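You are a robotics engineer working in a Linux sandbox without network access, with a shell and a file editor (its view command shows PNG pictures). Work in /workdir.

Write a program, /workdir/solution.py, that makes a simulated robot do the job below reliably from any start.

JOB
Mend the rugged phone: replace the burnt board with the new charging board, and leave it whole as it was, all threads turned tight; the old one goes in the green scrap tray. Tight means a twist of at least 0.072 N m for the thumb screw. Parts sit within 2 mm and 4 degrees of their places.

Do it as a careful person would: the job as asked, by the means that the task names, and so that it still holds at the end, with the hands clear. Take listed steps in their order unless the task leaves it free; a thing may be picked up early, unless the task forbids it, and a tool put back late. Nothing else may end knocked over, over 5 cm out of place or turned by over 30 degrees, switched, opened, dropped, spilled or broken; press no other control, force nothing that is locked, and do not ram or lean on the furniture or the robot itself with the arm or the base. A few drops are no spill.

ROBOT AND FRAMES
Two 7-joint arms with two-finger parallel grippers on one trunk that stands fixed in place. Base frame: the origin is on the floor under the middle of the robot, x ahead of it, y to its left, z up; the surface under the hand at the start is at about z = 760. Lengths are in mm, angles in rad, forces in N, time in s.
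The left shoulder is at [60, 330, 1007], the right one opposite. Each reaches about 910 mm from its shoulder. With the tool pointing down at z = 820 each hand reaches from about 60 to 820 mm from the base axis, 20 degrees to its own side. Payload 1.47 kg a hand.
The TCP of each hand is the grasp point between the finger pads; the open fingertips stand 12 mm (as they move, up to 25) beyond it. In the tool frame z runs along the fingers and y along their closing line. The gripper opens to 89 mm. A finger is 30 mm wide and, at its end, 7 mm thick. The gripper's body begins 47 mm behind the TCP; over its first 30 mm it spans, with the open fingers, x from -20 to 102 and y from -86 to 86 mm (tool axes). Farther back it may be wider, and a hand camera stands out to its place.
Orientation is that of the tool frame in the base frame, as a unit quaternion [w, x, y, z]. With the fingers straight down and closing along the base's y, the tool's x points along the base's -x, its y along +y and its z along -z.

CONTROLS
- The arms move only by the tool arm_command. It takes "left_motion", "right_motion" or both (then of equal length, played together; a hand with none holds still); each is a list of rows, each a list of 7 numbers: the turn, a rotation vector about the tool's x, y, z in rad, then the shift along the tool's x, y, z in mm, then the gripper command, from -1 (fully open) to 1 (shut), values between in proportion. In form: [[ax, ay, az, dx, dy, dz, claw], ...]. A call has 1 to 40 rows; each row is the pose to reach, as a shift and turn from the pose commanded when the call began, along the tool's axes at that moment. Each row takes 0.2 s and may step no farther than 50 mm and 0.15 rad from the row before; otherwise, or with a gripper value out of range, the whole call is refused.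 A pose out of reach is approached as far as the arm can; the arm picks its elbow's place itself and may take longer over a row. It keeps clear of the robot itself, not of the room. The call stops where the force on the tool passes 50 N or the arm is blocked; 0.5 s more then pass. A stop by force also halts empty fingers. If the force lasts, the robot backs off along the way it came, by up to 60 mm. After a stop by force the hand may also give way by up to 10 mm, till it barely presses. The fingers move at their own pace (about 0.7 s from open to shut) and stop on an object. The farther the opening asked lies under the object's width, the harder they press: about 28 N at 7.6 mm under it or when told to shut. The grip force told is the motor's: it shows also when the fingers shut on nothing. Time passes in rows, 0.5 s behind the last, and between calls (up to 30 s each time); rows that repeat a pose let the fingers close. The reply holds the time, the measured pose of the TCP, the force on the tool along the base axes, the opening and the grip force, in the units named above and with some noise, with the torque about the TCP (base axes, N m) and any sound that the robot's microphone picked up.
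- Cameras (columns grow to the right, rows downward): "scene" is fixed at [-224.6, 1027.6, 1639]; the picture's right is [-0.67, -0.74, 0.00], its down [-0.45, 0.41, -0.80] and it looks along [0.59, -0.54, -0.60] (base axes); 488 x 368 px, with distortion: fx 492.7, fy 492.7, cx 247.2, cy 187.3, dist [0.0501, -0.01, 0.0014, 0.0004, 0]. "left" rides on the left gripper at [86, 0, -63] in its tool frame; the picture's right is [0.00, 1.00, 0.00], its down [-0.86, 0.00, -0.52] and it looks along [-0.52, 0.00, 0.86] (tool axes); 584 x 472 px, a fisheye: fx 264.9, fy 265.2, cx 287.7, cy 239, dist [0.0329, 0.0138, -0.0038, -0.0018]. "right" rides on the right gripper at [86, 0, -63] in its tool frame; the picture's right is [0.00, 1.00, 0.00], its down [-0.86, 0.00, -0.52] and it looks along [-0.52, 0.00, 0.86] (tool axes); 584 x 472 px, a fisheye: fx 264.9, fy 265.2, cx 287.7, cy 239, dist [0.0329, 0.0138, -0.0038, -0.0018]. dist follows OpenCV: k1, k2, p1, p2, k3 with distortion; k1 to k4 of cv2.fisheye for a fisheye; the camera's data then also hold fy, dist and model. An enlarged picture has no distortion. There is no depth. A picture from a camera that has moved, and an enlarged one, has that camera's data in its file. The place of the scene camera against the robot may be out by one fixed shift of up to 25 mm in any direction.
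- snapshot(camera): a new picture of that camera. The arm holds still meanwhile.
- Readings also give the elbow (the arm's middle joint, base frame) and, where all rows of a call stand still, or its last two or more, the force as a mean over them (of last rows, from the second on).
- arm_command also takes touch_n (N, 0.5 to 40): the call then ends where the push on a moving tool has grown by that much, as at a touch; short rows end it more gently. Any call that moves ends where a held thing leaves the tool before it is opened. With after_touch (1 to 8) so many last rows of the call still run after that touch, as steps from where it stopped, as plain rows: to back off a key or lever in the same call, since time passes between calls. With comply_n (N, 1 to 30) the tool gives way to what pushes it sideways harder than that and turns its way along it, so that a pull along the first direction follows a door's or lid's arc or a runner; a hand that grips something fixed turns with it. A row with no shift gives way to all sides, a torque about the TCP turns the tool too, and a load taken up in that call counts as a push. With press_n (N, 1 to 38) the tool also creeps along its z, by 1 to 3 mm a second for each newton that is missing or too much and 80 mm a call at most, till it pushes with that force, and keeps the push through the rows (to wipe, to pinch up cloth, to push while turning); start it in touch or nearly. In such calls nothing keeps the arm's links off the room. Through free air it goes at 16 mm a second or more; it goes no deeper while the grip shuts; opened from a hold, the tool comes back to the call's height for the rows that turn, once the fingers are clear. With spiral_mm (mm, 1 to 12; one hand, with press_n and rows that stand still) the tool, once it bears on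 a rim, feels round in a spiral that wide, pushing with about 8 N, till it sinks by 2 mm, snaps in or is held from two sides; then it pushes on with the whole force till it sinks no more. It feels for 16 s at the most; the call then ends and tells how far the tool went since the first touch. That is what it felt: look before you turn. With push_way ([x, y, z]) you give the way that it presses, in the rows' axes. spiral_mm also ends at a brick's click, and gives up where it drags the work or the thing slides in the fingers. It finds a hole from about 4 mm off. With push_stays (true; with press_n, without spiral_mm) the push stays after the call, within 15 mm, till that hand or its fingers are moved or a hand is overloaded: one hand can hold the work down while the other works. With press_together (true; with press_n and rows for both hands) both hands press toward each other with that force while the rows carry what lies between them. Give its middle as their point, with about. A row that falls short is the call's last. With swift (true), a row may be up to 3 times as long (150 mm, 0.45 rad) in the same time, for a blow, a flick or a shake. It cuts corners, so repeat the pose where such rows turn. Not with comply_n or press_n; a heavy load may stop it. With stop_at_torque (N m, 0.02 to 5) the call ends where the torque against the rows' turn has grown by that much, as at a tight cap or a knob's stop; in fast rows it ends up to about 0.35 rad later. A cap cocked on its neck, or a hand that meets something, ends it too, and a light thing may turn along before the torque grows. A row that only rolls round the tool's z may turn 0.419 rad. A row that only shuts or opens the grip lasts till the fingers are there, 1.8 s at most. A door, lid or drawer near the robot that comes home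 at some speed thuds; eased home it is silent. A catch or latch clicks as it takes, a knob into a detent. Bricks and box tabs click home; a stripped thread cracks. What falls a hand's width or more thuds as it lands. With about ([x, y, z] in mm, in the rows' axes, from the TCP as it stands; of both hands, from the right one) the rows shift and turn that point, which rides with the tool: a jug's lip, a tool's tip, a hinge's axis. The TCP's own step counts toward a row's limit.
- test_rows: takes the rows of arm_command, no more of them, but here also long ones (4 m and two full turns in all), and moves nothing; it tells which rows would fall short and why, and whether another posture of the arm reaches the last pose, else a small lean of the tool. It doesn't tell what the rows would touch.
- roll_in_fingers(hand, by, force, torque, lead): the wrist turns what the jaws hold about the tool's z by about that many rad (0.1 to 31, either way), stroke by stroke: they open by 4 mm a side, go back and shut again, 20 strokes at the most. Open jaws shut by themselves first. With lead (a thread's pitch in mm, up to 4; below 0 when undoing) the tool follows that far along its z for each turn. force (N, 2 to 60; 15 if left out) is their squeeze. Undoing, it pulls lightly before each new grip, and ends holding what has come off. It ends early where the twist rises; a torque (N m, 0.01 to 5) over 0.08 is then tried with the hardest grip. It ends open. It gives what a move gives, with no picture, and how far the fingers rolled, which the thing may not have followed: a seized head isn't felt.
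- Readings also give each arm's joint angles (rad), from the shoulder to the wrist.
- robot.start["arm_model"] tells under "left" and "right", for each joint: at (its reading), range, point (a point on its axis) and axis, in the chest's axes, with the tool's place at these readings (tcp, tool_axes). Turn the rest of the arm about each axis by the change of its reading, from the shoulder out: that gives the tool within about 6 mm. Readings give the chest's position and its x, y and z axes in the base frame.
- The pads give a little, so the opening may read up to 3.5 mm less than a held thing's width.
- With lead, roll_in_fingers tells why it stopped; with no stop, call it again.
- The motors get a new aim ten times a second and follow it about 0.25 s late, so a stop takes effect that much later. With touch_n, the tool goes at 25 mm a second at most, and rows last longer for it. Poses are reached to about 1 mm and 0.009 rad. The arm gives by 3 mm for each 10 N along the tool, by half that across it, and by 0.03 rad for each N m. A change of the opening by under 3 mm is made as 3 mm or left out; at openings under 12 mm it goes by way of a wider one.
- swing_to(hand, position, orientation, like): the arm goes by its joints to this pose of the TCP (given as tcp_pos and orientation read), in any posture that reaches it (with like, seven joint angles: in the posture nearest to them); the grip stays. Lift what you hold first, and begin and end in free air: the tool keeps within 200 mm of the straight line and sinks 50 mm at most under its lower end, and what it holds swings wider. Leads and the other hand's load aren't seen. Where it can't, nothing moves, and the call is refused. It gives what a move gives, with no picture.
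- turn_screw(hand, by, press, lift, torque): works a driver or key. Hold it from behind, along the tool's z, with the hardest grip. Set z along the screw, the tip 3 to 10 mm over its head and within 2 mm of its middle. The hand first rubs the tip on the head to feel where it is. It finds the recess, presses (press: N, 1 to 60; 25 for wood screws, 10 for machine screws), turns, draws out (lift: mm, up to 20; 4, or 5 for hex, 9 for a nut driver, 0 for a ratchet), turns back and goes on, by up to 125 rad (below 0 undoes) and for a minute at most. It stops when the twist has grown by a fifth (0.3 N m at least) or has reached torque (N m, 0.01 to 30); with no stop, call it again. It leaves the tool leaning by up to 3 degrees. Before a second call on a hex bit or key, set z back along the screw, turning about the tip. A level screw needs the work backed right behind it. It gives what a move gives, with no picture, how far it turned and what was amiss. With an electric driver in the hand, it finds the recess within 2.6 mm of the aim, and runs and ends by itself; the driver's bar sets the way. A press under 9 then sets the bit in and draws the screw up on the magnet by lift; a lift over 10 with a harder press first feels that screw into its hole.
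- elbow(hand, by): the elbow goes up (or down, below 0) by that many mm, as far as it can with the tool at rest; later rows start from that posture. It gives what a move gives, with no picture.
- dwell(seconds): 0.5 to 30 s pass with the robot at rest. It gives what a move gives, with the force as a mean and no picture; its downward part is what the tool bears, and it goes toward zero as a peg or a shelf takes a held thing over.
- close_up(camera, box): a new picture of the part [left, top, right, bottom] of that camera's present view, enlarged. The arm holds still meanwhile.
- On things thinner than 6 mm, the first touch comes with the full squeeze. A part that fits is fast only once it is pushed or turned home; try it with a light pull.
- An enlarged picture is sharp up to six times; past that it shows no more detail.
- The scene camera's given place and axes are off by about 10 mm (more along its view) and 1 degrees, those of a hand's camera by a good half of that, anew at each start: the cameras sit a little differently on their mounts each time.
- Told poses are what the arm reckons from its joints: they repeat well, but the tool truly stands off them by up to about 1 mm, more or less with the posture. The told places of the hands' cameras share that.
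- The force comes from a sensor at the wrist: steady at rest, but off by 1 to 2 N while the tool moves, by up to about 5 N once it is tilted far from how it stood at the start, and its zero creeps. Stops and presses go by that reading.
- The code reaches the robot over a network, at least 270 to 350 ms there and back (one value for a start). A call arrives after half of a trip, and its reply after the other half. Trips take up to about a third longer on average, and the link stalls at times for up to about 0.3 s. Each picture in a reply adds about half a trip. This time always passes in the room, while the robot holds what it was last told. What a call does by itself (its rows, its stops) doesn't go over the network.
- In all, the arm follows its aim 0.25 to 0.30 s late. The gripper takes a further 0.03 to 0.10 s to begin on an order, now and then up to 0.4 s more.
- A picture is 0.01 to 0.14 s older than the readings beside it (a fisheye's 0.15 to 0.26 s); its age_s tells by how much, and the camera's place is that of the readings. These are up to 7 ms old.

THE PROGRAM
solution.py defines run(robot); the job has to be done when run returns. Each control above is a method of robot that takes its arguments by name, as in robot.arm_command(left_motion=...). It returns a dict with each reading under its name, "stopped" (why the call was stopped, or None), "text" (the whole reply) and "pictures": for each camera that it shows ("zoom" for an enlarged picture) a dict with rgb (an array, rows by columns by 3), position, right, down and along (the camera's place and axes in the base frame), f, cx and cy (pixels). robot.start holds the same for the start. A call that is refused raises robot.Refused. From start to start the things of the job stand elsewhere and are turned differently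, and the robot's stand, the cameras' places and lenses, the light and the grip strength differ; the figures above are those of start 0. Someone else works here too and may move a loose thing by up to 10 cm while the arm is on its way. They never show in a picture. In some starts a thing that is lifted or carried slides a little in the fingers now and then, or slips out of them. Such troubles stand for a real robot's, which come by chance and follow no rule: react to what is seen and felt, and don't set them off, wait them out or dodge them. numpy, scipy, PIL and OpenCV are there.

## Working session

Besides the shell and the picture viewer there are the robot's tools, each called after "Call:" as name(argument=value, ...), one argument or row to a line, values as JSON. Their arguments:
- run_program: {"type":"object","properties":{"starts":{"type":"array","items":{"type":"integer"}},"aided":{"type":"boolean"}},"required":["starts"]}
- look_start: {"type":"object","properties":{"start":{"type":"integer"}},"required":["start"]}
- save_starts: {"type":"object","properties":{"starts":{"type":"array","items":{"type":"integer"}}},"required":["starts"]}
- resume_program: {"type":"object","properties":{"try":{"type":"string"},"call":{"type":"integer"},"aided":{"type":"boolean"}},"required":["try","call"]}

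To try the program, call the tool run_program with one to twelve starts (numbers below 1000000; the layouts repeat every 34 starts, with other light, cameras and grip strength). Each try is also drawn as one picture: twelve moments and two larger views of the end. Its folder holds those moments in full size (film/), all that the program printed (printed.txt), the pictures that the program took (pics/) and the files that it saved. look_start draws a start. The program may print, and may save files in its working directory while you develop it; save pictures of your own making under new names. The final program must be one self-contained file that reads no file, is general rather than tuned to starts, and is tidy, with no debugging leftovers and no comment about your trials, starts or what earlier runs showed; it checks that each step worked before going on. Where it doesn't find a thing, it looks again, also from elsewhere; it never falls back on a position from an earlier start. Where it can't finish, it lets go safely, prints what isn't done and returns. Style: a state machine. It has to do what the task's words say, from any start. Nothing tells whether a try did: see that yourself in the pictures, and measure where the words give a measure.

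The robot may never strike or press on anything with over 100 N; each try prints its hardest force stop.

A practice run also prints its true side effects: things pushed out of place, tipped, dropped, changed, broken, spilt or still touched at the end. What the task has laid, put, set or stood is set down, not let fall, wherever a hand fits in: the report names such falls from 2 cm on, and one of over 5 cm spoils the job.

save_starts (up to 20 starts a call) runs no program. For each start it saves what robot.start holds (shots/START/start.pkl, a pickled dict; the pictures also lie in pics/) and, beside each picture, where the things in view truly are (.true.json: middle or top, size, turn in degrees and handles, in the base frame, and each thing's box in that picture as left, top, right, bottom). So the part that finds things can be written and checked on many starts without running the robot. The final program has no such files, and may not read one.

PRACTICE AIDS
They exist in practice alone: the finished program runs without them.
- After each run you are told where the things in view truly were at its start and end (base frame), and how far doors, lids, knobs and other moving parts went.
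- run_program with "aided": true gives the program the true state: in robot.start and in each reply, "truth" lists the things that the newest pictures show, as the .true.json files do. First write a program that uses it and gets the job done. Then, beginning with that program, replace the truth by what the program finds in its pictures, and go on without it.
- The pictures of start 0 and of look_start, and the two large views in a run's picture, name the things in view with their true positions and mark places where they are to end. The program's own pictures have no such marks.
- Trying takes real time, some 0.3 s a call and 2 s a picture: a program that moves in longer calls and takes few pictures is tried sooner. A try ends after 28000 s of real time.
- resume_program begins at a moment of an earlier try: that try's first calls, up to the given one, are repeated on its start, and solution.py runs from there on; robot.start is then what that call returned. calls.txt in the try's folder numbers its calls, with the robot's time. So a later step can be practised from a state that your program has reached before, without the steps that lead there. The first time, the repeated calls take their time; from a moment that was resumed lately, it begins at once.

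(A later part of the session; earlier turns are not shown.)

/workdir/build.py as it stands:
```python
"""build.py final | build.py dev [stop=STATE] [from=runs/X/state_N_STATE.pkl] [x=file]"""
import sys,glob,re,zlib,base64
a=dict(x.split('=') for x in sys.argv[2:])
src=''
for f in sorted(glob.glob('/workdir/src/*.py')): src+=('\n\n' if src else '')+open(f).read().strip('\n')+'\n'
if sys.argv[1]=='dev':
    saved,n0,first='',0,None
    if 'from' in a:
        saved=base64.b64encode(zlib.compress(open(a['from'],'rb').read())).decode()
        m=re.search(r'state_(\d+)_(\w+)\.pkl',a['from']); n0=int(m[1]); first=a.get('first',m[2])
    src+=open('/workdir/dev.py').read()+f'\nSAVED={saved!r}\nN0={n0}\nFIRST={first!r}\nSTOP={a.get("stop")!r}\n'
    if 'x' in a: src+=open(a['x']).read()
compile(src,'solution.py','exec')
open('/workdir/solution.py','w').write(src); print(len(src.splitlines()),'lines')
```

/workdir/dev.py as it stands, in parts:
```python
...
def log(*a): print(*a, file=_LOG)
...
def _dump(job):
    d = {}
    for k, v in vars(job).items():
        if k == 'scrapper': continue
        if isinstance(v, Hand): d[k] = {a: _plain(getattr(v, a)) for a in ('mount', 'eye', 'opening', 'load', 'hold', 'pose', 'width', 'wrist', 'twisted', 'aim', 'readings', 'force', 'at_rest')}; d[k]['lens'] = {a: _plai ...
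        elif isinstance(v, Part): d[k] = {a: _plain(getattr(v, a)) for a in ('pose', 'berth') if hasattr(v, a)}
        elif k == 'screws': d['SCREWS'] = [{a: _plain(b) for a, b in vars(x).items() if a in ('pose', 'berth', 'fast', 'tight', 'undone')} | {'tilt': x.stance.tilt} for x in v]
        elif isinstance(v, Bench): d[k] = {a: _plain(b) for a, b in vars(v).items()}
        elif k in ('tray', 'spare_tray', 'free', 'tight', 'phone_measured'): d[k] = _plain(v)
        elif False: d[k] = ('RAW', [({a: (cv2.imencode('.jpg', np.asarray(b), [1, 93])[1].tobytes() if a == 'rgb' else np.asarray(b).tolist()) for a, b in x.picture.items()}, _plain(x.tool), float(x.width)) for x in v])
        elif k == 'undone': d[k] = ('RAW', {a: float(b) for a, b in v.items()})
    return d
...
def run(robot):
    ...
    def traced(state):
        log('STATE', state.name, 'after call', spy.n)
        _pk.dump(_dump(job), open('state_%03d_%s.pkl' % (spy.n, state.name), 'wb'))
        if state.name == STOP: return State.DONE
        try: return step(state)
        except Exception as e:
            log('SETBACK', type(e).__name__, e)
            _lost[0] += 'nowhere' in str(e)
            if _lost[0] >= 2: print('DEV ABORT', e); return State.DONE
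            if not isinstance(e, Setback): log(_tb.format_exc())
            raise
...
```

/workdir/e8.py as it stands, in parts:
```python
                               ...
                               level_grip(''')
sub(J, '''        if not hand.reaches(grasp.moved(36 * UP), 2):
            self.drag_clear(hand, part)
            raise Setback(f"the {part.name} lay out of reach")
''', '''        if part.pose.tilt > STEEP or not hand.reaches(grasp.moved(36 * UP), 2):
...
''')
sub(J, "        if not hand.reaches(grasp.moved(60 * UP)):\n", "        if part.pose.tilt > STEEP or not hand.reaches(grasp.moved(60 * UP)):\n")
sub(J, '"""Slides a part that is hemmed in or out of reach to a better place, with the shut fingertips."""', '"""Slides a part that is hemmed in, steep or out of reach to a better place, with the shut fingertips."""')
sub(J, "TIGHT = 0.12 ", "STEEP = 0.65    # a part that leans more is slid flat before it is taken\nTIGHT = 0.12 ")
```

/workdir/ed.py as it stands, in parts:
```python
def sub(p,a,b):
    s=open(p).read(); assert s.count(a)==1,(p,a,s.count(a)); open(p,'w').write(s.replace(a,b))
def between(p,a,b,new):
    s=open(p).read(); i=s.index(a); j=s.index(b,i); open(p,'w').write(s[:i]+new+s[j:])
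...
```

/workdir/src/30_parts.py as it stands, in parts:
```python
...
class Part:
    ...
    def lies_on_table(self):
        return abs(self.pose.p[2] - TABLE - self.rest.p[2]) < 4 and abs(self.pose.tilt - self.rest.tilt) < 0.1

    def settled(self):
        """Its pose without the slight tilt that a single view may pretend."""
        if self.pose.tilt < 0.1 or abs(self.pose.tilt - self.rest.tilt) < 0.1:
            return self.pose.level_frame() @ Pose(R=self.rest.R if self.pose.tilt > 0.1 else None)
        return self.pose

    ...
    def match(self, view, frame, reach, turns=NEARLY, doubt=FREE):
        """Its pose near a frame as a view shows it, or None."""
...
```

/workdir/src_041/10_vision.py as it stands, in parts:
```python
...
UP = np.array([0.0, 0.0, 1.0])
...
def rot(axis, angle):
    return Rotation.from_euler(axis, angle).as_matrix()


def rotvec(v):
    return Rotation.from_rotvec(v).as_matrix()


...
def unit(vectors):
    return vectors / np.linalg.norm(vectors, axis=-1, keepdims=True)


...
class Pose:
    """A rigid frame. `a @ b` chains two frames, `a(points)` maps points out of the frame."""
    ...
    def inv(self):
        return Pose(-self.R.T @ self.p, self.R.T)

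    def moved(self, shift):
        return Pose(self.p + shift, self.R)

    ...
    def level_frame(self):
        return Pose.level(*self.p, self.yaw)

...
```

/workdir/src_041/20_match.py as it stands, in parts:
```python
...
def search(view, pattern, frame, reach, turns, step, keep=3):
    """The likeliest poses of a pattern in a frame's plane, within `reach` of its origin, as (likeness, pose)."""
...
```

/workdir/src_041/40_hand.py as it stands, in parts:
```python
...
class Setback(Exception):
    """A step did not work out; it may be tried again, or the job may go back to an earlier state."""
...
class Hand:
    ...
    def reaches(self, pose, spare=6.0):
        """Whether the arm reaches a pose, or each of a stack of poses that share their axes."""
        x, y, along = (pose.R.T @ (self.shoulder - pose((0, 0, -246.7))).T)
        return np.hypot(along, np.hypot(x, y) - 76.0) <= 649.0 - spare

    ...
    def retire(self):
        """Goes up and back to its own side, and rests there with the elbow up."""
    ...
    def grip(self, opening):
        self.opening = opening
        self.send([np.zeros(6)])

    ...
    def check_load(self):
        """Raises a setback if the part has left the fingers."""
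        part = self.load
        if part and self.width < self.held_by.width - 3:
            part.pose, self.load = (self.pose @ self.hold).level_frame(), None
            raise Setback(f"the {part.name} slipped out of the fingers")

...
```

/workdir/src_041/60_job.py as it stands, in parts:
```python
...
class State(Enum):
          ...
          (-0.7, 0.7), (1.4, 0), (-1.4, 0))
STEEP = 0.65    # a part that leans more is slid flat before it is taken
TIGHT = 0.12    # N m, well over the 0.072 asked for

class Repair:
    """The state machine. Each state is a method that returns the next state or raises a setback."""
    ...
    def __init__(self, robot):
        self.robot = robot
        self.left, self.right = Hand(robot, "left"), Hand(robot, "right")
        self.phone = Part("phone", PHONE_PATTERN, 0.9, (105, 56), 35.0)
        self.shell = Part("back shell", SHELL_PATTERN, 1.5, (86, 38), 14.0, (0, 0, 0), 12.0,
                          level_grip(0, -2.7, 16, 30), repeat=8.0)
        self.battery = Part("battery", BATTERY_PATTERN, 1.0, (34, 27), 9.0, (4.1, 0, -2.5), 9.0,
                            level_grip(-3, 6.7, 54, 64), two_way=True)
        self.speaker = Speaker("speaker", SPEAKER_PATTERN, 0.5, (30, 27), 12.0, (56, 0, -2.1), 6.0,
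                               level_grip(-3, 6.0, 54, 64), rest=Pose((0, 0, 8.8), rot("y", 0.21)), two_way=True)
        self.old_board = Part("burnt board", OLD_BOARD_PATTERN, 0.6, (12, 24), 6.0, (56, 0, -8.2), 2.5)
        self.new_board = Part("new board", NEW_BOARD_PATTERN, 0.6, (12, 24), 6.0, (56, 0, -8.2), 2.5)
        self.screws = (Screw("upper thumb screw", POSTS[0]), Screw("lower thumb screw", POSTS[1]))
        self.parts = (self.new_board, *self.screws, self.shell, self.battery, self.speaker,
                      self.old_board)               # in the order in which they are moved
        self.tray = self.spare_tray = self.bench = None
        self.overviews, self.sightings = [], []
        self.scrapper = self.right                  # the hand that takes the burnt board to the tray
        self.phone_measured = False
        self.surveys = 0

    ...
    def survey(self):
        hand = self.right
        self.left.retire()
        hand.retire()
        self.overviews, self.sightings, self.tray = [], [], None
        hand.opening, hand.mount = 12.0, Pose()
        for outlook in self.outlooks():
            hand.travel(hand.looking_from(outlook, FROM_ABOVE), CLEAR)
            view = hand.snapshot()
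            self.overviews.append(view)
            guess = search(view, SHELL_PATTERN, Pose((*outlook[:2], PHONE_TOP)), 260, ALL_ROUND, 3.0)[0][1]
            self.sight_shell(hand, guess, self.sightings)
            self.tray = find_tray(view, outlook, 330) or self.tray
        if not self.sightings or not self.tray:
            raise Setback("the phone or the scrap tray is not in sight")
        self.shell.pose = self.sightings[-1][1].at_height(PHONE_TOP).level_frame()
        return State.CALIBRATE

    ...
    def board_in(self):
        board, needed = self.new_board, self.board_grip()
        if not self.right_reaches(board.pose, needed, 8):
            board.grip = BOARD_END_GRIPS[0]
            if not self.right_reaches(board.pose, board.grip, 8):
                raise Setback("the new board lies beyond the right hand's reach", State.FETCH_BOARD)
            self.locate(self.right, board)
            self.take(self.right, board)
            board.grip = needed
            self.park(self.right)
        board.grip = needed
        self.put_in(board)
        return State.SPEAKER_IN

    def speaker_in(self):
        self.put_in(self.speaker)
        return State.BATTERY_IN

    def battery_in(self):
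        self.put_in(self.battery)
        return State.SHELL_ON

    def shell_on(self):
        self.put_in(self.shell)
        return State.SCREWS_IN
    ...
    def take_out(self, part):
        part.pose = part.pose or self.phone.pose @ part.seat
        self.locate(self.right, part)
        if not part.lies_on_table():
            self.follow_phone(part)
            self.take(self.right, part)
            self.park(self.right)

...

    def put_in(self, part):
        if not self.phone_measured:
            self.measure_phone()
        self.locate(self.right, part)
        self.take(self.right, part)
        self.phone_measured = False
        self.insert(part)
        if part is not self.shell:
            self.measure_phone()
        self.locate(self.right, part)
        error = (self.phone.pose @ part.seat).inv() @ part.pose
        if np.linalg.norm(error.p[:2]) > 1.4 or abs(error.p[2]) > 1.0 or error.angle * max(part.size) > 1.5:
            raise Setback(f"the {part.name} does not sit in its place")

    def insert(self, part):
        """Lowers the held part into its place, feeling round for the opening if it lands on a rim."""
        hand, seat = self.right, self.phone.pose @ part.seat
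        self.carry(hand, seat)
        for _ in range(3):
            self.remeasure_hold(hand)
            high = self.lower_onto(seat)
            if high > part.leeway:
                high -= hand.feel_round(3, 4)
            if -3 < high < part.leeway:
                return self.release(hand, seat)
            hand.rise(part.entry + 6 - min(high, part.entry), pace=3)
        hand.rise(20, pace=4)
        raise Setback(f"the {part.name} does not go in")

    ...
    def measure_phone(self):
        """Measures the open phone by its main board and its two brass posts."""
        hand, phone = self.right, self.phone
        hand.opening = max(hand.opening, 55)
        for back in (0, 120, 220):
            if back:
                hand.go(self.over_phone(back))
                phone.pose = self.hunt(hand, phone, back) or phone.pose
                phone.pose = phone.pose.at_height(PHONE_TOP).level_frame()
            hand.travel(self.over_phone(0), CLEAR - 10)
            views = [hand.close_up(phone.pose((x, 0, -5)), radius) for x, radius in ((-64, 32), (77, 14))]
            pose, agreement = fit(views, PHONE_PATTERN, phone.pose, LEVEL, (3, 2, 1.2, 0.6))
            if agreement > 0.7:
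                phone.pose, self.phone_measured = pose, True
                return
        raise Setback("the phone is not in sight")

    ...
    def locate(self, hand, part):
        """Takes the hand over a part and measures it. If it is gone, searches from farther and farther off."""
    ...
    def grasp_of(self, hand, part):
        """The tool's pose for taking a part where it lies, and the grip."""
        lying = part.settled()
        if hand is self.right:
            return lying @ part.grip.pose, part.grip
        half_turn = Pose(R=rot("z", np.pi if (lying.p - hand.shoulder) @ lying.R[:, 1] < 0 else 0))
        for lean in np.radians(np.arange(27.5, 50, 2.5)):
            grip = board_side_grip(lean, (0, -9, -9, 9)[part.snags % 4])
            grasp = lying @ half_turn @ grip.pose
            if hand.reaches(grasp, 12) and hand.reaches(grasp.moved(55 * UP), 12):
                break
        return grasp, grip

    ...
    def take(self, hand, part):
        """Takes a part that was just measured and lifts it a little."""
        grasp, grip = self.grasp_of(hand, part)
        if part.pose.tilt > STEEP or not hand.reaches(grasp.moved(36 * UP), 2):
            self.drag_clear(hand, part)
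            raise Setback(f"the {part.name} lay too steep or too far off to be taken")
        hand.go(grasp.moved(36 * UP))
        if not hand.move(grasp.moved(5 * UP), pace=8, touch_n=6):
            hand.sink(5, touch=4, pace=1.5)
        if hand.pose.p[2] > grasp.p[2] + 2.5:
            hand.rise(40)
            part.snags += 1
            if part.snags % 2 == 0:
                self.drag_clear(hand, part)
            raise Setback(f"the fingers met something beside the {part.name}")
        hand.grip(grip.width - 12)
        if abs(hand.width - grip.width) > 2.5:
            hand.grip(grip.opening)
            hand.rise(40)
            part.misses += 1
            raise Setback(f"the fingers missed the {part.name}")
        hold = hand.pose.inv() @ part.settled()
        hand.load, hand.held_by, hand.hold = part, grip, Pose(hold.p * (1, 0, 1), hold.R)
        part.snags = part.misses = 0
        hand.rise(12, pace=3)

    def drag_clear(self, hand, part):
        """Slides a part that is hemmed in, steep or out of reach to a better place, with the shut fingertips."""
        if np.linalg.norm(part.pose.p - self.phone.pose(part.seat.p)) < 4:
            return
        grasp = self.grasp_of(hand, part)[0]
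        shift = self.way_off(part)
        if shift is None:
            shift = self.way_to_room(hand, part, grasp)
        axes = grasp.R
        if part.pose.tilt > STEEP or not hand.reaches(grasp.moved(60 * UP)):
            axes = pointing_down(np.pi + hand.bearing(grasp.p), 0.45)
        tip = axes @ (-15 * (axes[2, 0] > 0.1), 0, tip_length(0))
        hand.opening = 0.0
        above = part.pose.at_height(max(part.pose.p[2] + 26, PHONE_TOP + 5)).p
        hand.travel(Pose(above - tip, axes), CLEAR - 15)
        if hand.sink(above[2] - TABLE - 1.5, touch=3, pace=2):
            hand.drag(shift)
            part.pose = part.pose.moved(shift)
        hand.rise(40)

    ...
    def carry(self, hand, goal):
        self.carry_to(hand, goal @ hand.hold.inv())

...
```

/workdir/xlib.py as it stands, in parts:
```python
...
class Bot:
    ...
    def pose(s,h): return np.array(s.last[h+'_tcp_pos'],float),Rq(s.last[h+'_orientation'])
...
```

```bash
cd /workdir; grep -v "fit .* 0\.[0-5][0-9]$\|JOINTS" runs/043_start159/log.txt | grep -v "TRUE [^s]" | cut -c1-190 | head -120
```

```text
  #221 t463 r 4r[  0.     0.     0.     0.01  -0.17 -60.     0.05]  -> [546.9, -357.9, 890.9] F[0.0, 0.7, -0.5] Mz 0.01 w42.0/0 j7 -1.78  
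      TRUE speaker box [534.0, -411.0, 777.0] -73.0 50
      TRUE screw dish [715.0, -375.0, 767.0] -90.0 0
STATE SPEAKER_IN after call 221
  #222 t466 r 9r[  0.06   0.85  -0.14 -71.37 -18.03  50.72  -0.44]  -> [540.8, -431.3, 840.7] F[0.4, 0.6, -0.4] Mz 0.08 w64.0/0 j7 -2.56  
  #223 t467 r 2r[ 0.    0.    0.    0.    0.    0.   -0.44]  -> [540.5, -431.1, 840.6] F[0.34, 0.97, -0.73] Mz 0.10 w64.0/0 j7 -2.56  
  #224 close_up [209, 250, 364, 405]
      fit [ 537.65 -419.99  774.87] yaw -72.66 tilt 48.83 0.77
      fit [ 537.63 -419.98  776.6 ] yaw -72.42 tilt 49.06 0.77
  #225 t472 r 18r[-1.27 -0.25  1.66 -1.71  2.99 14.88  1.  ]  -> [540.5, -420.7, 829.4] F[0.2, 0.2, -0.3] Mz -0.02 w0.0/23 j7 -0.36  
  #226 t476 r 20r[  0.     0.     0.   -17.14   0.    35.45   1.  ] {'touch_n': 3} -> [540.3, -420.2, 807.9] F[0.0, 0.3, -0.2] Mz -0.03 w0.0/23 j7 -0.50 stopped in row 13 (right hand): F was
      TRUE speaker box [534.0, -410.0, 777.0] -74.0 49
  #227 t481 r 21r[ 0.    0.    0.   -8.46 50.65 -4.09  1.  ] {'press_n': 3, 'push_way': [-0.4352478675114062, 9.76869896745512e-05, 0.9003106598747048]} -> [521.5, -467.5, 790.7] F[-0.3, 1.9
      TRUE speaker box [535.0, -410.0, 777.0] -75.0 50
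  #228 t482 r 3r[  0.     0.     0.    17.63   0.   -35.91   1.  ]  -> [520.4, -467.9, 828.5] F[0.3, 0.4, -0.2] Mz -0.04 w0.0/23 j7 -0.54  
SETBACK Setback the speaker lay too steep or too far off to be taken
STATE SPEAKER_IN after call 228
  #229 t487 r 20r[  1.27   0.24  -1.66  -6.18  86.77 -14.6   -0.44]  -> [491.6, -551.4, 839.8] F[0.4, 0.4, -0.6] Mz 0.08 w64.0/0 j7 -2.71  
  #230 t489 r 2r[ 0.    0.    0.    0.    0.    0.   -0.44]  -> [491.4, -551.2, 839.7] F[0.15, 0.7, -0.48] Mz 0.07 w64.0/0 j7 -2.71  
  #231 close_up [211, 249, 365, 404]
  #232 close_up [155, 195, 422, 462]
  #233 close_up [205, 298, 379, 472]
  #234 close_up [157, 270, 325, 438]
  #235 close_up [152, 262, 319, 429]
  #236 close_up [190, 205, 358, 373]
  #237 close_up [218, 232, 388, 402]
  #238 t512 r 3r[  -0.     -0.     -0.      5.94   -6.89 -103.36   -0.44]  -> [508.4, -623.7, 911.8] F[0.4, 0.8, -0.4] Mz 0.08 w64.0/0 j7 -2.58  
  #239 t513 r 2r[ 0.    0.    0.    0.    0.    0.   -0.44]  -> [507.8, -623.6, 912.0] F[0.28, 0.76, -0.46] Mz 0.08 w64.0/0 j7 -2.58  
  #240 close_up [127, 105, 456, 434]
  #241 close_up [340, 303, 452, 414]
  #242 close_up [277, 267, 395, 384]
  #243 close_up [210, 118, 309, 216]
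  #244 close_up [323, 116, 414, 207]
      fit [ 538.14 -414.46  769.68] yaw 94.81 tilt 12.35 0.69
      fit [ 531.33 -419.76  773.7 ] yaw 98.16 tilt 36.38 0.72
  #245 t532 r 8r[ -0.54  -0.41   0.04  67.27  75.61 186.45  -0.44]  -> [523.8, -424.4, 840.2] F[0.3, 0.5, -0.1] Mz -0.01 w64.0/0 j7 -2.82  
  #246 t533 r 2r[ 0.    0.    0.    0.    0.    0.   -0.44]  -> [523.8, -424.7, 840.2] F[0.37, 0.49, -0.1] Mz -0.01 w64.0/0 j7 -2.82  
  #247 close_up [172, 218, 325, 371]
  #248 close_up [104, 153, 375, 424]
  #249 close_up [119, 130, 307, 318]
  #250 close_up [147, 184, 327, 364]
  #251 close_up [157, 183, 335, 360]
  #252 close_up [121, 138, 309, 326]
  #253 close_up [164, 210, 336, 381]
  #254 t558 r 5r[  -0.      0.      0.     -0.11    0.13 -209.9    -0.44]  -> [445.8, -521.5, 1009.1] F[-0.1, 0.9, 0.2] Mz -0.06 w64.0/0 j7 -2.61  
  #255 t559 r 2r[ 0.    0.    0.    0.    0.    0.   -0.44]  -> [446.2, -521.6, 1008.7] F[0.31, 0.87, -0.07] Mz -0.03 w64.0/0 j7 -2.61  
  #256 close_up [46, 10, 420, 384]
  #257 close_up [192, 15, 268, 90]
  #258 close_up [253, 20, 319, 86]
  #259 close_up [263, 67, 331, 134]
  #260 close_up [60, 326, 141, 406]
  #261 close_up [138, 13, 218, 93]
  #262 t589 r 14r[ -0.39  -0.35   1.46 123.33 119.31 130.68   0.73]  -> [589.1, -360.1, 1006.2] F[0.1, 0.0, 0.3] Mz -0.02 w12.0/0 j7 -0.16  
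  #263 t590 r 2r[0.   0.   0.   0.   0.   0.   0.73]  -> [588.9, -359.7, 1005.8] F[-0.11, 0.28, 0.11] Mz -0.04 w12.0/0 j7 -0.17  
  #264 close_up [130, 99, 443, 411]
  #265 close_up [137, 226, 217, 307]
  #266 close_up [246, 275, 329, 358]
  #267 close_up [156, 292, 228, 364]
  #268 close_up [292, 253, 374, 335]
  #269 close_up [190, 127, 275, 213]
  #270 close_up [132, 0, 445, 312]
  #271 close_up [260, 204, 347, 292]
  #272 close_up [267, 122, 355, 209]
  #273 close_up [270, 106, 357, 193]
  #274 close_up [343, 5, 415, 77]
  #275 close_up [126, 84, 202, 160]
  #276 t645 r 5r[ -0.    -0.    -0.     0.11 190.     0.05   0.73]  -> [589.9, -550.3, 1004.9] F[0.0, 0.6, -0.4] Mz -0.07 w12.0/0 j7 -0.62  
  #277 t646 r 2r[0.   0.   0.   0.   0.   0.   0.73]  -> [589.6, -550.1, 1004.8] F[-0.32, 0.53, -0.22] Mz -0.05 w12.0/0 j7 -0.62  
  #278 close_up [130, 99, 443, 412]
  #279 close_up [378, 121, 458, 201]
  #280 close_up [124, 272, 197, 345]
  #281 close_up [376, 101, 454, 179]
  #282 close_up [149, 251, 226, 329]
      fit [ 537.47 -420.63  775.95] yaw 105.21 tilt 49.14 1.00
      fit [ 540.11 -419.11  774.59] yaw 113.07 tilt 19.05 0.86
  #283 t672 r 18r[   1.11    0.3    -1.47 -114.83 -119.15  127.81   -0.44]  -> [539.3, -430.9, 841.5] F[0.3, 0.7, -0.3] Mz 0.07 w64.4/0 j7 -2.40  
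  #284 t673 r 2r[ 0.    0.    0.    0.    0.    0.   -0.44]  -> [539.1, -430.7, 841.5] F[0.2, 0.64, -0.41] Mz 0.06 w64.4/0 j7 -2.40  
  #285 close_up [210, 251, 364, 405]
      fit [ 537.42 -419.31  774.97] yaw -75.27 tilt 48.93 0.84
      fit [ 537.4  -419.3   777.45] yaw -74.53 tilt 49.14 0.81
  #286 t678 r 18r[-1.24 -0.26  1.62 -1.94  3.11 15.44  1.  ]  -> [540.0, -419.7, 829.5] F[0.1, 0.5, -0.4] Mz -0.05 w0.0/16 j7 -0.13  
  #287 t682 r 20r[  0.     0.     0.   -17.17   0.01  35.54   1.  ] {'touch_n': 3} -> [540.2, -420.4, 807.8] F[0.2, 0.1, -0.1] Mz -0.04 w0.0/16 j7 -0.21 stopped in row 13 (right hand): F was
      TRUE speaker box [534.0, -410.0, 777.0] -75.0 50
  #288 t687 r 21r[-0.    0.    0.   -9.33 50.46 -4.52  1.  ] {'press_n': 3, 'push_way': [-0.43494326715050174, 0.0002125577932316734, 0.9004578330936057]} -> [520.0, -466.1, 788.0] F[0.3, 4.
      TRUE speaker box [534.0, -410.0, 777.0] -76.0 50
  #289 t688 r 3r[  0.     0.     0.    17.39  -0.13 -36.02   1.  ]  -> [519.1, -467.3, 826.9] F[-0.3, 0.3, 0.0] Mz -0.05 w0.0/16 j7 -0.33  
SETBACK Setback the speaker lay too steep or too far off to be taken
STATE SPEAKER_IN after call 289
  #290 t693 r 20r[  1.24   0.25  -1.63  -6.76  86.56 -17.37  -0.44]  -> [488.5, -549.5, 839.4] F[0.4, 0.7, -0.4] Mz 0.07 w64.4/0 j7 -2.59  
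  #291 t695 r 2r[ 0.    0.    0.    0.    0.    0.   -0.44]  -> [488.4, -549.5, 839.5] F[0.28, 0.85, -0.41] Mz 0.09 w64.4/0 j7 -2.59  
  #292 close_up [210, 249, 365, 404]
  #293 close_up [153, 195, 420, 462]
  #294 close_up [149, 280, 317, 448]
  #295 close_up [147, 289, 315, 457]
  #296 close_up [144, 299, 311, 466]
  #297 close_up [185, 217, 354, 386]
  #298 close_up [262, 282, 429, 448]
  #299 t718 r 3r[  -0.      0.      0.      0.22    0.02 -109.92   -0.44]  -> [509.5, -629.2, 911.9] F[0.3, 1.0, -0.7] Mz 0.07 w64.4/0 j7 -2.47  
  #300 t720 r 2r[ 0.    0.    0.    0.    0.    0.   -0.44]  -> [509.5, -628.8, 911.8] F[0.11, 0.91, -0.54] Mz 0.05 w64.4/0 j7 -2.47  
  #301 close_up [122, 98, 452, 427]
  #302 close_up [341, 304, 453, 415]
  #303 close_up [299, 339, 413, 453]
  #304 close_up [197, 129, 297, 229]
  #305 close_up [313, 107, 404, 198]
      fit [ 537.49 -416.41  771.99] yaw 95.80 tilt 17.94 0.70
      fit [ 536.66 -422.01  778.44] yaw 103.83 tilt 48.81 0.87
  #306 t739 r 6r[  0.04  -0.     0.01  68.68  79.38 182.89  -0.44]  -> [539.8, -431.3, 843.3] F[0.0, 0.8, -0.5] Mz 0.05 w64.4/0 j7 -2.41  
  #307 t740 r 2r[ 0.    0.    0.    0.    0.    0.   -0.44]  -> [539.9, -431.6, 843.6] F[0.05, 0.79, -0.39] Mz 0.06 w64.4/0 j7 -2.41  
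  #308 close_up [212, 251, 367, 405]
  #309 close_up [159, 198, 421, 460]
  #310 close_up [191, 211, 354, 374]
  #311 close_up [196, 179, 354, 338]
  #312 close_up [248, 224, 413, 388]
  #313 close_up [215, 240, 383, 407]
      fit [ 537.64 -420.32  773.92] yaw 104.70 tilt 32.57 0.80
      fit [ 537.15 -418.43  775.63] yaw 104.64 tilt 44.52 0.78
  #314 t759 r 3r[ -0.05  -0.28  -0.01 -10.12   1.26  15.93  -0.44]  -> [539.5, -427.2, 825.0] F[0.1, 0.8, -0.3] Mz 0.03 w64.4/0 j7 -2.40  
  #315 t761 r 4r[ -0.    -0.    -0.   -16.56  -0.28  26.14  -0.44] {'touch_n': 6} -> [539.5, -426.6, 794.5] F[0.3, 0.8, -0.2] Mz 0.05 w64.4/0 j7 -2.43  
  #316 t763 r 4r[ 0.    0.    0.   -2.69 -0.04  4.21 -0.44] {'touch_n': 4} -> [539.3, -426.5, 789.6] F[0.2, 0.8, -0.2] Mz 0.04 w64.4/0 j7 -2.44  
  #317 t764 r 1r[0.   0.   0.   0.   0.   0.   0.05]  -> [540.4, -427.4, 791.2] F[1.31, 0.32, 1.61] Mz -0.04 w54.4/28 j7 -2.44  
```

```bash
cd /workdir; grep -v "fit .* 0\.[0-3][0-9]$\|JOINTS" runs/043_start159/log.txt | sed -n '/#316/,$p' | grep -v "TRUE [^scb]\|dish" | cut -c1-230 | head -70
```

```text
  #316 t763 r 4r[ 0.    0.    0.   -2.69 -0.04  4.21 -0.44] {'touch_n': 4} -> [539.3, -426.5, 789.6] F[0.2, 0.8, -0.2] Mz 0.04 w64.4/0 j7 -2.44  
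  #317 t764 r 1r[0.   0.   0.   0.   0.   0.   0.05]  -> [540.4, -427.4, 791.2] F[1.31, 0.32, 1.61] Mz -0.04 w54.4/28 j7 -2.44  
      TRUE speaker box [536.0, -410.0, 777.0] -76.0 50
  #318 t766 r 5r[  0.     0.     0.     6.45   0.11 -10.12   0.05]  -> [539.1, -426.5, 801.3] F[0.1, 0.9, -0.6] Mz 0.03 w54.4/28 j7 -2.43  
      TRUE speaker box [535.0, -409.0, 787.0] -77.0 50
  #319 t768 r 7r[-0.02 -0.57  0.09 71.68 25.45  8.09  0.05]  -> [548.0, -358.5, 833.0] F[-0.1, 0.0, -0.2] Mz 0.01 w54.4/28 j7 -1.74  
      TRUE speaker box [547.0, -351.0, 811.0] -82.0 18
  #320 t770 r 2r[0.   0.   0.   0.   0.   0.   0.05]  -> [547.9, -357.7, 833.1] F[0.07, 0.3, -0.26] Mz 0.00 w54.4/28 j7 -1.74  
      TRUE speaker box [547.0, -350.0, 811.0] -82.0 18
  #321 close_up [172, 187, 402, 418]
      fit [ 548.83 -361.86  814.14] yaw -82.92 tilt 5.82 0.70
      fit [ 548.09 -356.07  815.01] yaw -82.81 tilt 2.67 0.60
  #322 t773 r 7r[-0.01 -0.1  -0.03  3.34 -0.84 13.02  0.05] {'touch_n': 5} -> [546.3, -354.9, 820.5] F[-0.1, 0.7, -0.2] Mz 0.01 w54.4/28 j7 -1.63  
      TRUE speaker box [546.0, -349.0, 798.0] -80.0 12
  #323 t775 r 11r[-0.   -0.   -0.    1.31 -0.1  12.95  0.05] {'touch_n': 4} -> [546.9, -354.6, 813.8] F[-0.3, 0.3, 1.4] Mz -0.01 w54.4/28 j7 -1.62 stopped in row 9 (right hand): F was asked; the commanded pose now lies on the row'
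      TRUE charging board [548.0, -360.0, 784.0] -81.0 1
      TRUE speaker box [546.0, -349.0, 791.0] -80.0 12
  #324 t793 r 2r[0.   0.   0.   0.   0.   0.   0.05] {'press_n': 4, 'spiral_mm': 3, 'push_way': [0.09743059406583635, -0.010781213311151415, 0.9951839251010425]} -> [548.5, -356.5, 812.2] F[-0.31, 0.31, 3.56] Mz 0.00 w54.4/28 j7 -
      TEXT the right tool went since the first touch: [2.2, -2.0, -1.3]
      TRUE charging board [549.0, -355.0, 786.0] -81.0 12
      TRUE speaker box [548.0, -351.0, 790.0] -81.0 12
  #325 t794 r 1r[ 0.    0.    0.    0.    0.    0.   -0.44]  -> [548.7, -356.5, 811.3] F[-0.13, 0.61, 0.45] Mz 0.01 w64.0/0 j7 -1.60  
      TRUE charging board [548.0, -355.0, 786.0] -81.0 8
      TRUE speaker box [547.0, -351.0, 789.0] -81.0 8
  #326 t796 r 4r[  0.     0.     0.    -5.1    0.43 -51.75  -0.44]  -> [548.5, -356.2, 863.4] F[-0.1, 0.5, -0.4] Mz 0.00 w64.0/0 j7 -1.65  
  #327 t797 r 1r[ 0.01  0.1   0.02 31.48  0.05 -1.93 -0.44]  -> [542.4, -325.3, 861.9] F[-0.1, 0.5, -0.1] Mz 0.00 w64.0/0 j7 -1.68  
      TRUE scrap tray [516.0, 58.0, 772.0] -109.0 0
  #328 t798 r 2r[ 0.    0.    0.    0.    0.    0.   -0.44]  -> [542.6, -325.4, 862.0] F[-0.02, 0.43, -0.24] Mz 0.00 w64.0/0 j7 -1.68  
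  #329 close_up [221, 23, 360, 162]
  #330 close_up [257, 286, 317, 346]
      fit [ 539.46 -304.59  794.99] yaw -81.04 tilt 0.00 0.96
  #331 t800 r 1r[ -0.     0.     0.   -32.86   0.01   1.42  -0.44]  -> [547.8, -357.4, 860.7] F[0.0, 1.0, -0.1] Mz -0.01 w64.0/0 j7 -1.75  
  #332 t802 r 2r[ 0.    0.    0.    0.    0.    0.   -0.44]  -> [547.8, -358.1, 860.5] F[0.14, 0.65, -0.14] Mz -0.01 w64.0/0 j7 -1.75  
  #333 close_up [204, 162, 371, 330]
      fit [ 549.05 -359.96  794.17] yaw -80.69 tilt 8.07 1.00
SETBACK Setback the speaker does not sit in its place
  #334 t803 r 1r[ 0.    0.    0.   -0.01 -0.   -9.43 -0.44]  -> [548.4, -357.8, 869.9] F[0.4, 0.6, 0.2] Mz 0.01 w64.0/0 j7 -1.76  
  #335 t806 r 7r[  -0.      0.      0.16   -5.99 -231.74 -169.52   -1.  ]  -> [319.8, -400.8, 1038.5] F[0.1, 0.4, -0.3] Mz 0.00 w88.8/0 j7 -1.87  
```

```bash
cd /workdir
for r in runs/0{28,29,30,36,37,39,40}_*; do awk -v r=$r '/^STATE/{s=$2} /^SETBACK/{ $1="";$2=""; print s ":" $0}' $r/log.txt | uniq; done | sort | uniq -c | sort -rn | head -60; cat xchaos.py
```

```text
     12 FETCH_BOARD:  the new board slipped out of the fingers
     11 SHELL_OFF:  the back shell slipped out of the fingers
     10 BATTERY_IN:  the battery slipped out of the fingers
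      9 SPEAKER_OUT:  the speaker slipped out of the fingers
      9 FETCH_BOARD:  the fingers met something beside the new board
      9 BATTERY_OUT:  the battery slipped out of the fingers
      6 SPEAKER_IN:  the speaker slipped out of the fingers
      6 SCRAP_BOARD:  the burnt board slipped out of the fingers
      4 SPEAKER_IN:  the speaker lay out of reach
      4 SHELL_ON:  the back shell lay out of reach
      4 SCREWS_OUT:  the upper thumb screw slipped out of the fingers
      4 BOARD_IN:  the new board slipped out of the fingers
      4 BOARD_IN:  the new board lay out of reach
      4 BATTERY_IN:  the battery lay out of reach
      3 SCREWS_IN:  the upper thumb screw slipped out of the fingers
      3 SCREWS_IN:  the fingers missed the upper thumb screw
      2 SPEAKER_OUT:  the speaker is nowhere in sight
      2 SPEAKER_OUT:  the fingers met something beside the speaker
      2 SPEAKER_IN:  the speaker is nowhere in sight
      2 SPEAKER_IN:  the speaker does not go in
      2 SPEAKER_IN:  the fingers met something beside the speaker
      2 SHELL_ON:  the back shell slipped out of the fingers
      2 SCREWS_OUT:  the lower thumb screw slipped out of the fingers
      2 SCREWS_IN:  the lower thumb screw slipped out of the fingers
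      2 SCREWS_IN:  the fingers missed the lower thumb screw
      2 SCREWS_IN:  the fingers met something beside the lower thumb screw
      2 BATTERY_IN:  the fingers met something beside the battery
      1 SPEAKER_OUT:  the fingers missed the speaker
      1 SPEAKER_IN:  there is no level footing for the speaker
      1 SPEAKER_IN:  the speaker is not in sight
      1 SPEAKER_IN:  the speaker does not sit in its place
      1 SPEAKER_IN:  the fingers missed the speaker
      1 SCREWS_IN:  the right hand did not get there (it fell short)
      1 SCRAP_BOARD:  the burnt board is nowhere in sight
      1 FETCH_BOARD:  there is no bare place for the new board
      1 CALIBRATE:  it found no way there; nothing moved
      1 BOARD_IN:  there is no level footing for the new board
      1 BOARD_IN:  the new board does not go in
      1 BOARD_IN:  the fingers missed the new board
      1 BATTERY_OUT:  the fingers met something beside the battery
      1 BATTERY_IN:  the fingers missed the battery

# forced drops for practising recovery
CHAOS_P, CHAOS_MAX, CHAOS_SCREWS = 0.35, 4, False
_rng = None; _drops = [0]
_carry_to = Repair.carry_to
def _chaos_carry(self, hand, target):
    global _rng
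    if _rng is None: _rng = np.random.default_rng(int(abs(self.phone.pose.p[0] * 1000)) % 100000)
    part = hand.load
    far = np.linalg.norm(target.p[:2] - hand.pose.p[:2]) > 40
    if not far or _drops[0] >= CHAOS_MAX or (part in self.screws) != CHAOS_SCREWS or _rng.random() > CHAOS_P: return _carry_to(self, hand, target)
    send = hand.send
    def cut(steps, **options):
        hand.send = send
        k = int(len(steps) * _rng.random() ** 1.5) + 1
        claw = float(np.clip(1 - 2 * hand.opening / OPEN, -1, 1)); loose = float(1 - 2 * (hand.held_by.width + 4) / OPEN)
        rows = [[*map(float, s), claw if i < k else loose] for i, s in enumerate(list(steps[:k + 2]) + [steps[min(k + 1, len(steps) - 1)]] * 2)]
        _drops[0] += 1
        log('CHAOS drop', part.name, 'row', k, 'of', len(steps))
        hand.read(hand.robot.arm_command(**{hand.side + '_motion': rows}))
        send([np.zeros(6)])
        return 'the held thing left the tool'
    hand.send = cut
    try: return _carry_to(self, hand, target)
    finally: hand.send = send
Repair.carry_to = _chaos_carry
```

```bash
cd /workdir; cat > e1.py <<'EOF'
from ed import *
sub(J, '''        board.grip = needed
        self.put_in(board)
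        return State.SPEAKER_IN

    def speaker_in(self):
        self.put_in(self.speaker)
        return State.BATTERY_IN

    def battery_in(self):
        self.put_in(self.battery)
        return State.SHELL_ON

    def shell_on(self):
        self.put_in(self.shell)
        return State.SCREWS_IN
''', '''        board.grip = needed
        return State.SPEAKER_IN if self.put_in(board) else State.BOARD_IN

    def speaker_in(self):
        return State.BATTERY_IN if self.put_in(self.speaker) else State.BOARD_IN

    def battery_in(self):
        return State.SHELL_ON if self.put_in(self.battery) else State.SPEAKER_IN

    def shell_on(self):
        return State.SCREWS_IN if self.put_in(self.shell) else State.BATTERY_IN
''')
between(J, "    def put_in(self, part):", "    def insert(self, part):", '''    def put_in(self, part):
        """Sees to it that a part sits in its place, and tells whether it does.

        After a failed try it only lays the part aside, so that the one under it can be checked first.
        """
        if self.disturbed:
            self.take_out(part)
            self.measure_phone()
            self.disturbed = False
            return False
        self.locate(self.right, part)
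        if part.lies_on_table():
            self.take(self.right, part)
            self.disturbed = True
            self.insert(part)
            if part is not self.shell:
                self.measure_phone()
            self.locate(self.right, part)
        error = (self.phone.pose @ part.seat).inv() @ part.pose
        self.disturbed = np.linalg.norm(error.p[:2]) > 1.4 or abs(error.p[2]) > 1 or error.angle * max(part.size) > 1.5
        if self.disturbed:
            raise Setback(f"the {part.name} does not sit in its place")
        return True

''')
sub(J, "        self.phone_measured = False\n        self.surveys", "        self.disturbed = False                      # a part has been tried in the phone and does not sit there\n        self.surveys")
sub(J, "phone.pose, self.phone_measured = pose, True\n", "phone.pose = pose\n")
sub(J, '''        self.left.retire()
        return State.BOARD_IN
''', '''        self.left.retire()
        self.measure_phone()
        return State.BOARD_IN
''')
sub(J, '''STEEP = 0.65    # a part that leans more is slid flat before it is taken\n''', '''STEEP = 0.6     # the hand follows a part's tilt up to this\n''')
sub(J, '''        lying = part.settled()
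        if hand is self.right:''', '''        lying = part.settled()
        if lying.tilt > STEEP:
            level = lying.level_frame()
            lying = level @ Pose(R=rotvec((level.inv() @ lying).turn * STEEP / lying.tilt))
        if hand is self.right:''')
sub(J, '''        if part.pose.tilt > STEEP or not hand.reaches(grasp.moved(36 * UP), 2):
            self.drag_clear(hand, part)
            raise Setback(f"the {part.name} lay too steep or too far off to be taken")''', '''        if not hand.reaches(grasp.moved(36 * UP), 2):
            self.drag_clear(hand, part)
            raise Setback(f"the {part.name} lay out of reach")''')
sub(J, "hemmed in, steep or out of reach", "hemmed in or out of reach")
sub(J, "if part.pose.tilt > STEEP or not hand.reaches(grasp.moved(60 * UP)):", "if not hand.reaches(grasp.moved(60 * UP)):")
sub('dev.py', "'tight', 'phone_measured')", "'tight', 'disturbed')")
EOF
python3 e1.py; grep -n "phone_measured" src/*.py; sed -n 1,75p src/10_vision.py
```

```text
# ---------------------------------------------------------------- geometry

UP = np.array([0.0, 0.0, 1.0])
OPEN = 88.8


def tip_length(width):
    """How far the fingertips stand beyond the TCP at an opening."""
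    return float(np.interp(width, (0, 14, 26, 40, 56, 72, OPEN), (24.5, 25.3, 25.3, 24.3, 22.1, 18.2, 12.2)))


def rot(axis, angle):
    return Rotation.from_euler(axis, angle).as_matrix()


def rotvec(v):
    return Rotation.from_rotvec(v).as_matrix()


def pointing_down(yaw, lean=0.0):
    """Tool axes with the fingers down. A lean raises the camera's side and sends the fingertips towards it."""
    return rot("z", yaw) @ np.diag([-1.0, 1.0, -1.0]) @ rot("y", lean)


def unit(vectors):
    return vectors / np.linalg.norm(vectors, axis=-1, keepdims=True)


def wrap(angle):
    return (angle + np.pi) % (2 * np.pi) - np.pi


class Pose:
    """A rigid frame. `a @ b` chains two frames, `a(points)` maps points out of the frame."""

    def __init__(self, p=(0, 0, 0), R=None):
        self.p = np.array(p, float)
        self.R = np.eye(3) if R is None else np.array(R, float)

    @staticmethod
    def level(x, y, z, yaw=0.0):
        return Pose((x, y, z), rot("z", yaw))

    def __matmul__(self, other):
        return Pose(self(other.p), self.R @ other.R)

    def __call__(self, points):
        return np.asarray(points, float) @ self.R.T + self.p

    def inv(self):
        return Pose(-self.R.T @ self.p, self.R.T)

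    def moved(self, shift):
        return Pose(self.p + shift, self.R)

    def at_height(self, z):
        return Pose((self.p[0], self.p[1], z), self.R)

    def level_frame(self):
        return Pose.level(*self.p, self.yaw)

    def nudged(self, six):
        """Shifted and turned along its own axes by [dx, dy, dz, rx, ry, rz]."""
        return self @ Pose(six[:3], rotvec(six[3:]))

    @property
    def yaw(self):
        return float(np.arctan2(self.R[1, 0], self.R[0, 0]))

    @property
    def tilt(self):
        return float(np.arccos(np.clip(abs(self.R[2, 2]), 0, 1)))

    @property
    def turn(self):
```

```bash
cd /workdir; cat > t66.py <<'EOF'
import re,glob,collections,numpy as np
D=collections.defaultdict(list)
for r in glob.glob('runs/0[23][0-9]_*'):
    if not re.search(r'/0(29|30|37|36)_',r): continue
    st=''; last=None; done=False
    for l in open(r+'/log.txt'):
        if l.startswith('STATE'): st=l.split()[1]; done=False
        m=re.match(r'\s+fit \[(.*?)\] yaw (\S+) tilt (\S+) (\S+)',l)
        if m: last=(float(m[1].split()[2]),float(m[3]),float(m[4]),r[5:])
        if "'touch_n': 6" in l and not done and st in('BOARD_IN','SPEAKER_IN','BATTERY_IN','SHELL_ON'): D[st].append(last); done=True
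for k,v in D.items():
    print(k,len(v)); 
    a=np.array([x[:2] for x in v]); print(' z',np.percentile(a[:,0],[0,5,50,95,100]).round(1),' tilt',np.percentile(a[:,1],[0,5,50,95,100]).round(1))
    med=np.median(a,0); print('  ',[x for x in v if abs(x[0]-med[0])>2.5 or abs(x[1]-med[1])>4])
EOF
python3 t66.py
cat > xchaos_in.py <<'EOF'
# forced drops over the phone while fitting
_rng = None; _drops = {}
_carry_to = Repair.carry_to
_insert = Repair.insert
def _chaos_insert(self, part):
    global _rng
    if _rng is None: _rng = np.random.default_rng(int(abs(self.phone.pose.p[0] * 1000)) % 100000)
    hand = self.right
    if part.name in _drops or _rng.random() > (0.9 if part is self.shell else 0.6): return _insert(self, part)
    _drops[part.name] = 1
    seat = self.phone.pose @ part.seat
    back = (hand.pose.p - seat.p) * (1, 1, 0)
    self.carry(hand, seat.moved(unit(back) * _rng.uniform(2, 35)) @ Pose(R=rot('z', _rng.normal() * 0.12)))
    log('CHAOS drop', part.name)
    keep = hand.opening
    hand.grip(hand.held_by.width + 5); hand.grip(keep)
    hand.check_load()
Repair.insert = _chaos_insert
EOF
sed -i "s/_lost\[0\] += 'nowhere' in str(e)/_lost[0] += 'in sight' in str(e)/" dev.py; python3 build.py final; python3 lint.py | grep -v UNUSED;  python3 build.py dev x=xchaos_in.py stop=SCREWS_IN
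```

```text
BOARD_IN 37
 z [765.9 766.  766.  766.  770.1]  tilt [0.  0.  0.  3.6 8. ]
   [(770.12, 8.0, 0.72, '029_start118')]
SPEAKER_IN 41
 z [768.5 768.6 768.8 769.6 792.9]  tilt [ 0. 12. 12. 12. 12.]
   [(792.89, 0.0, 0.96, '037_start137')]
BATTERY_IN 46
 z [768.2 768.8 769.  772.5 798.6]  tilt [0.  0.  0.  2.8 9.9]
   [(772.49, 3.06, 0.9, '037_start137'), (798.6, 9.91, 1.0, '037_start136'), (772.53, 2.07, 0.83, '029_start114'), (796.29, 6.43, 1.0, '037_start141')]
SHELL_ON 35
 z [773.7 774.  774.  774.  774.2]  tilt [0.  0.  0.  0.1 0.3]
   []
1902 lines
ATTR never read {'back_to'}
UNDEFINED set()
2053 lines
```

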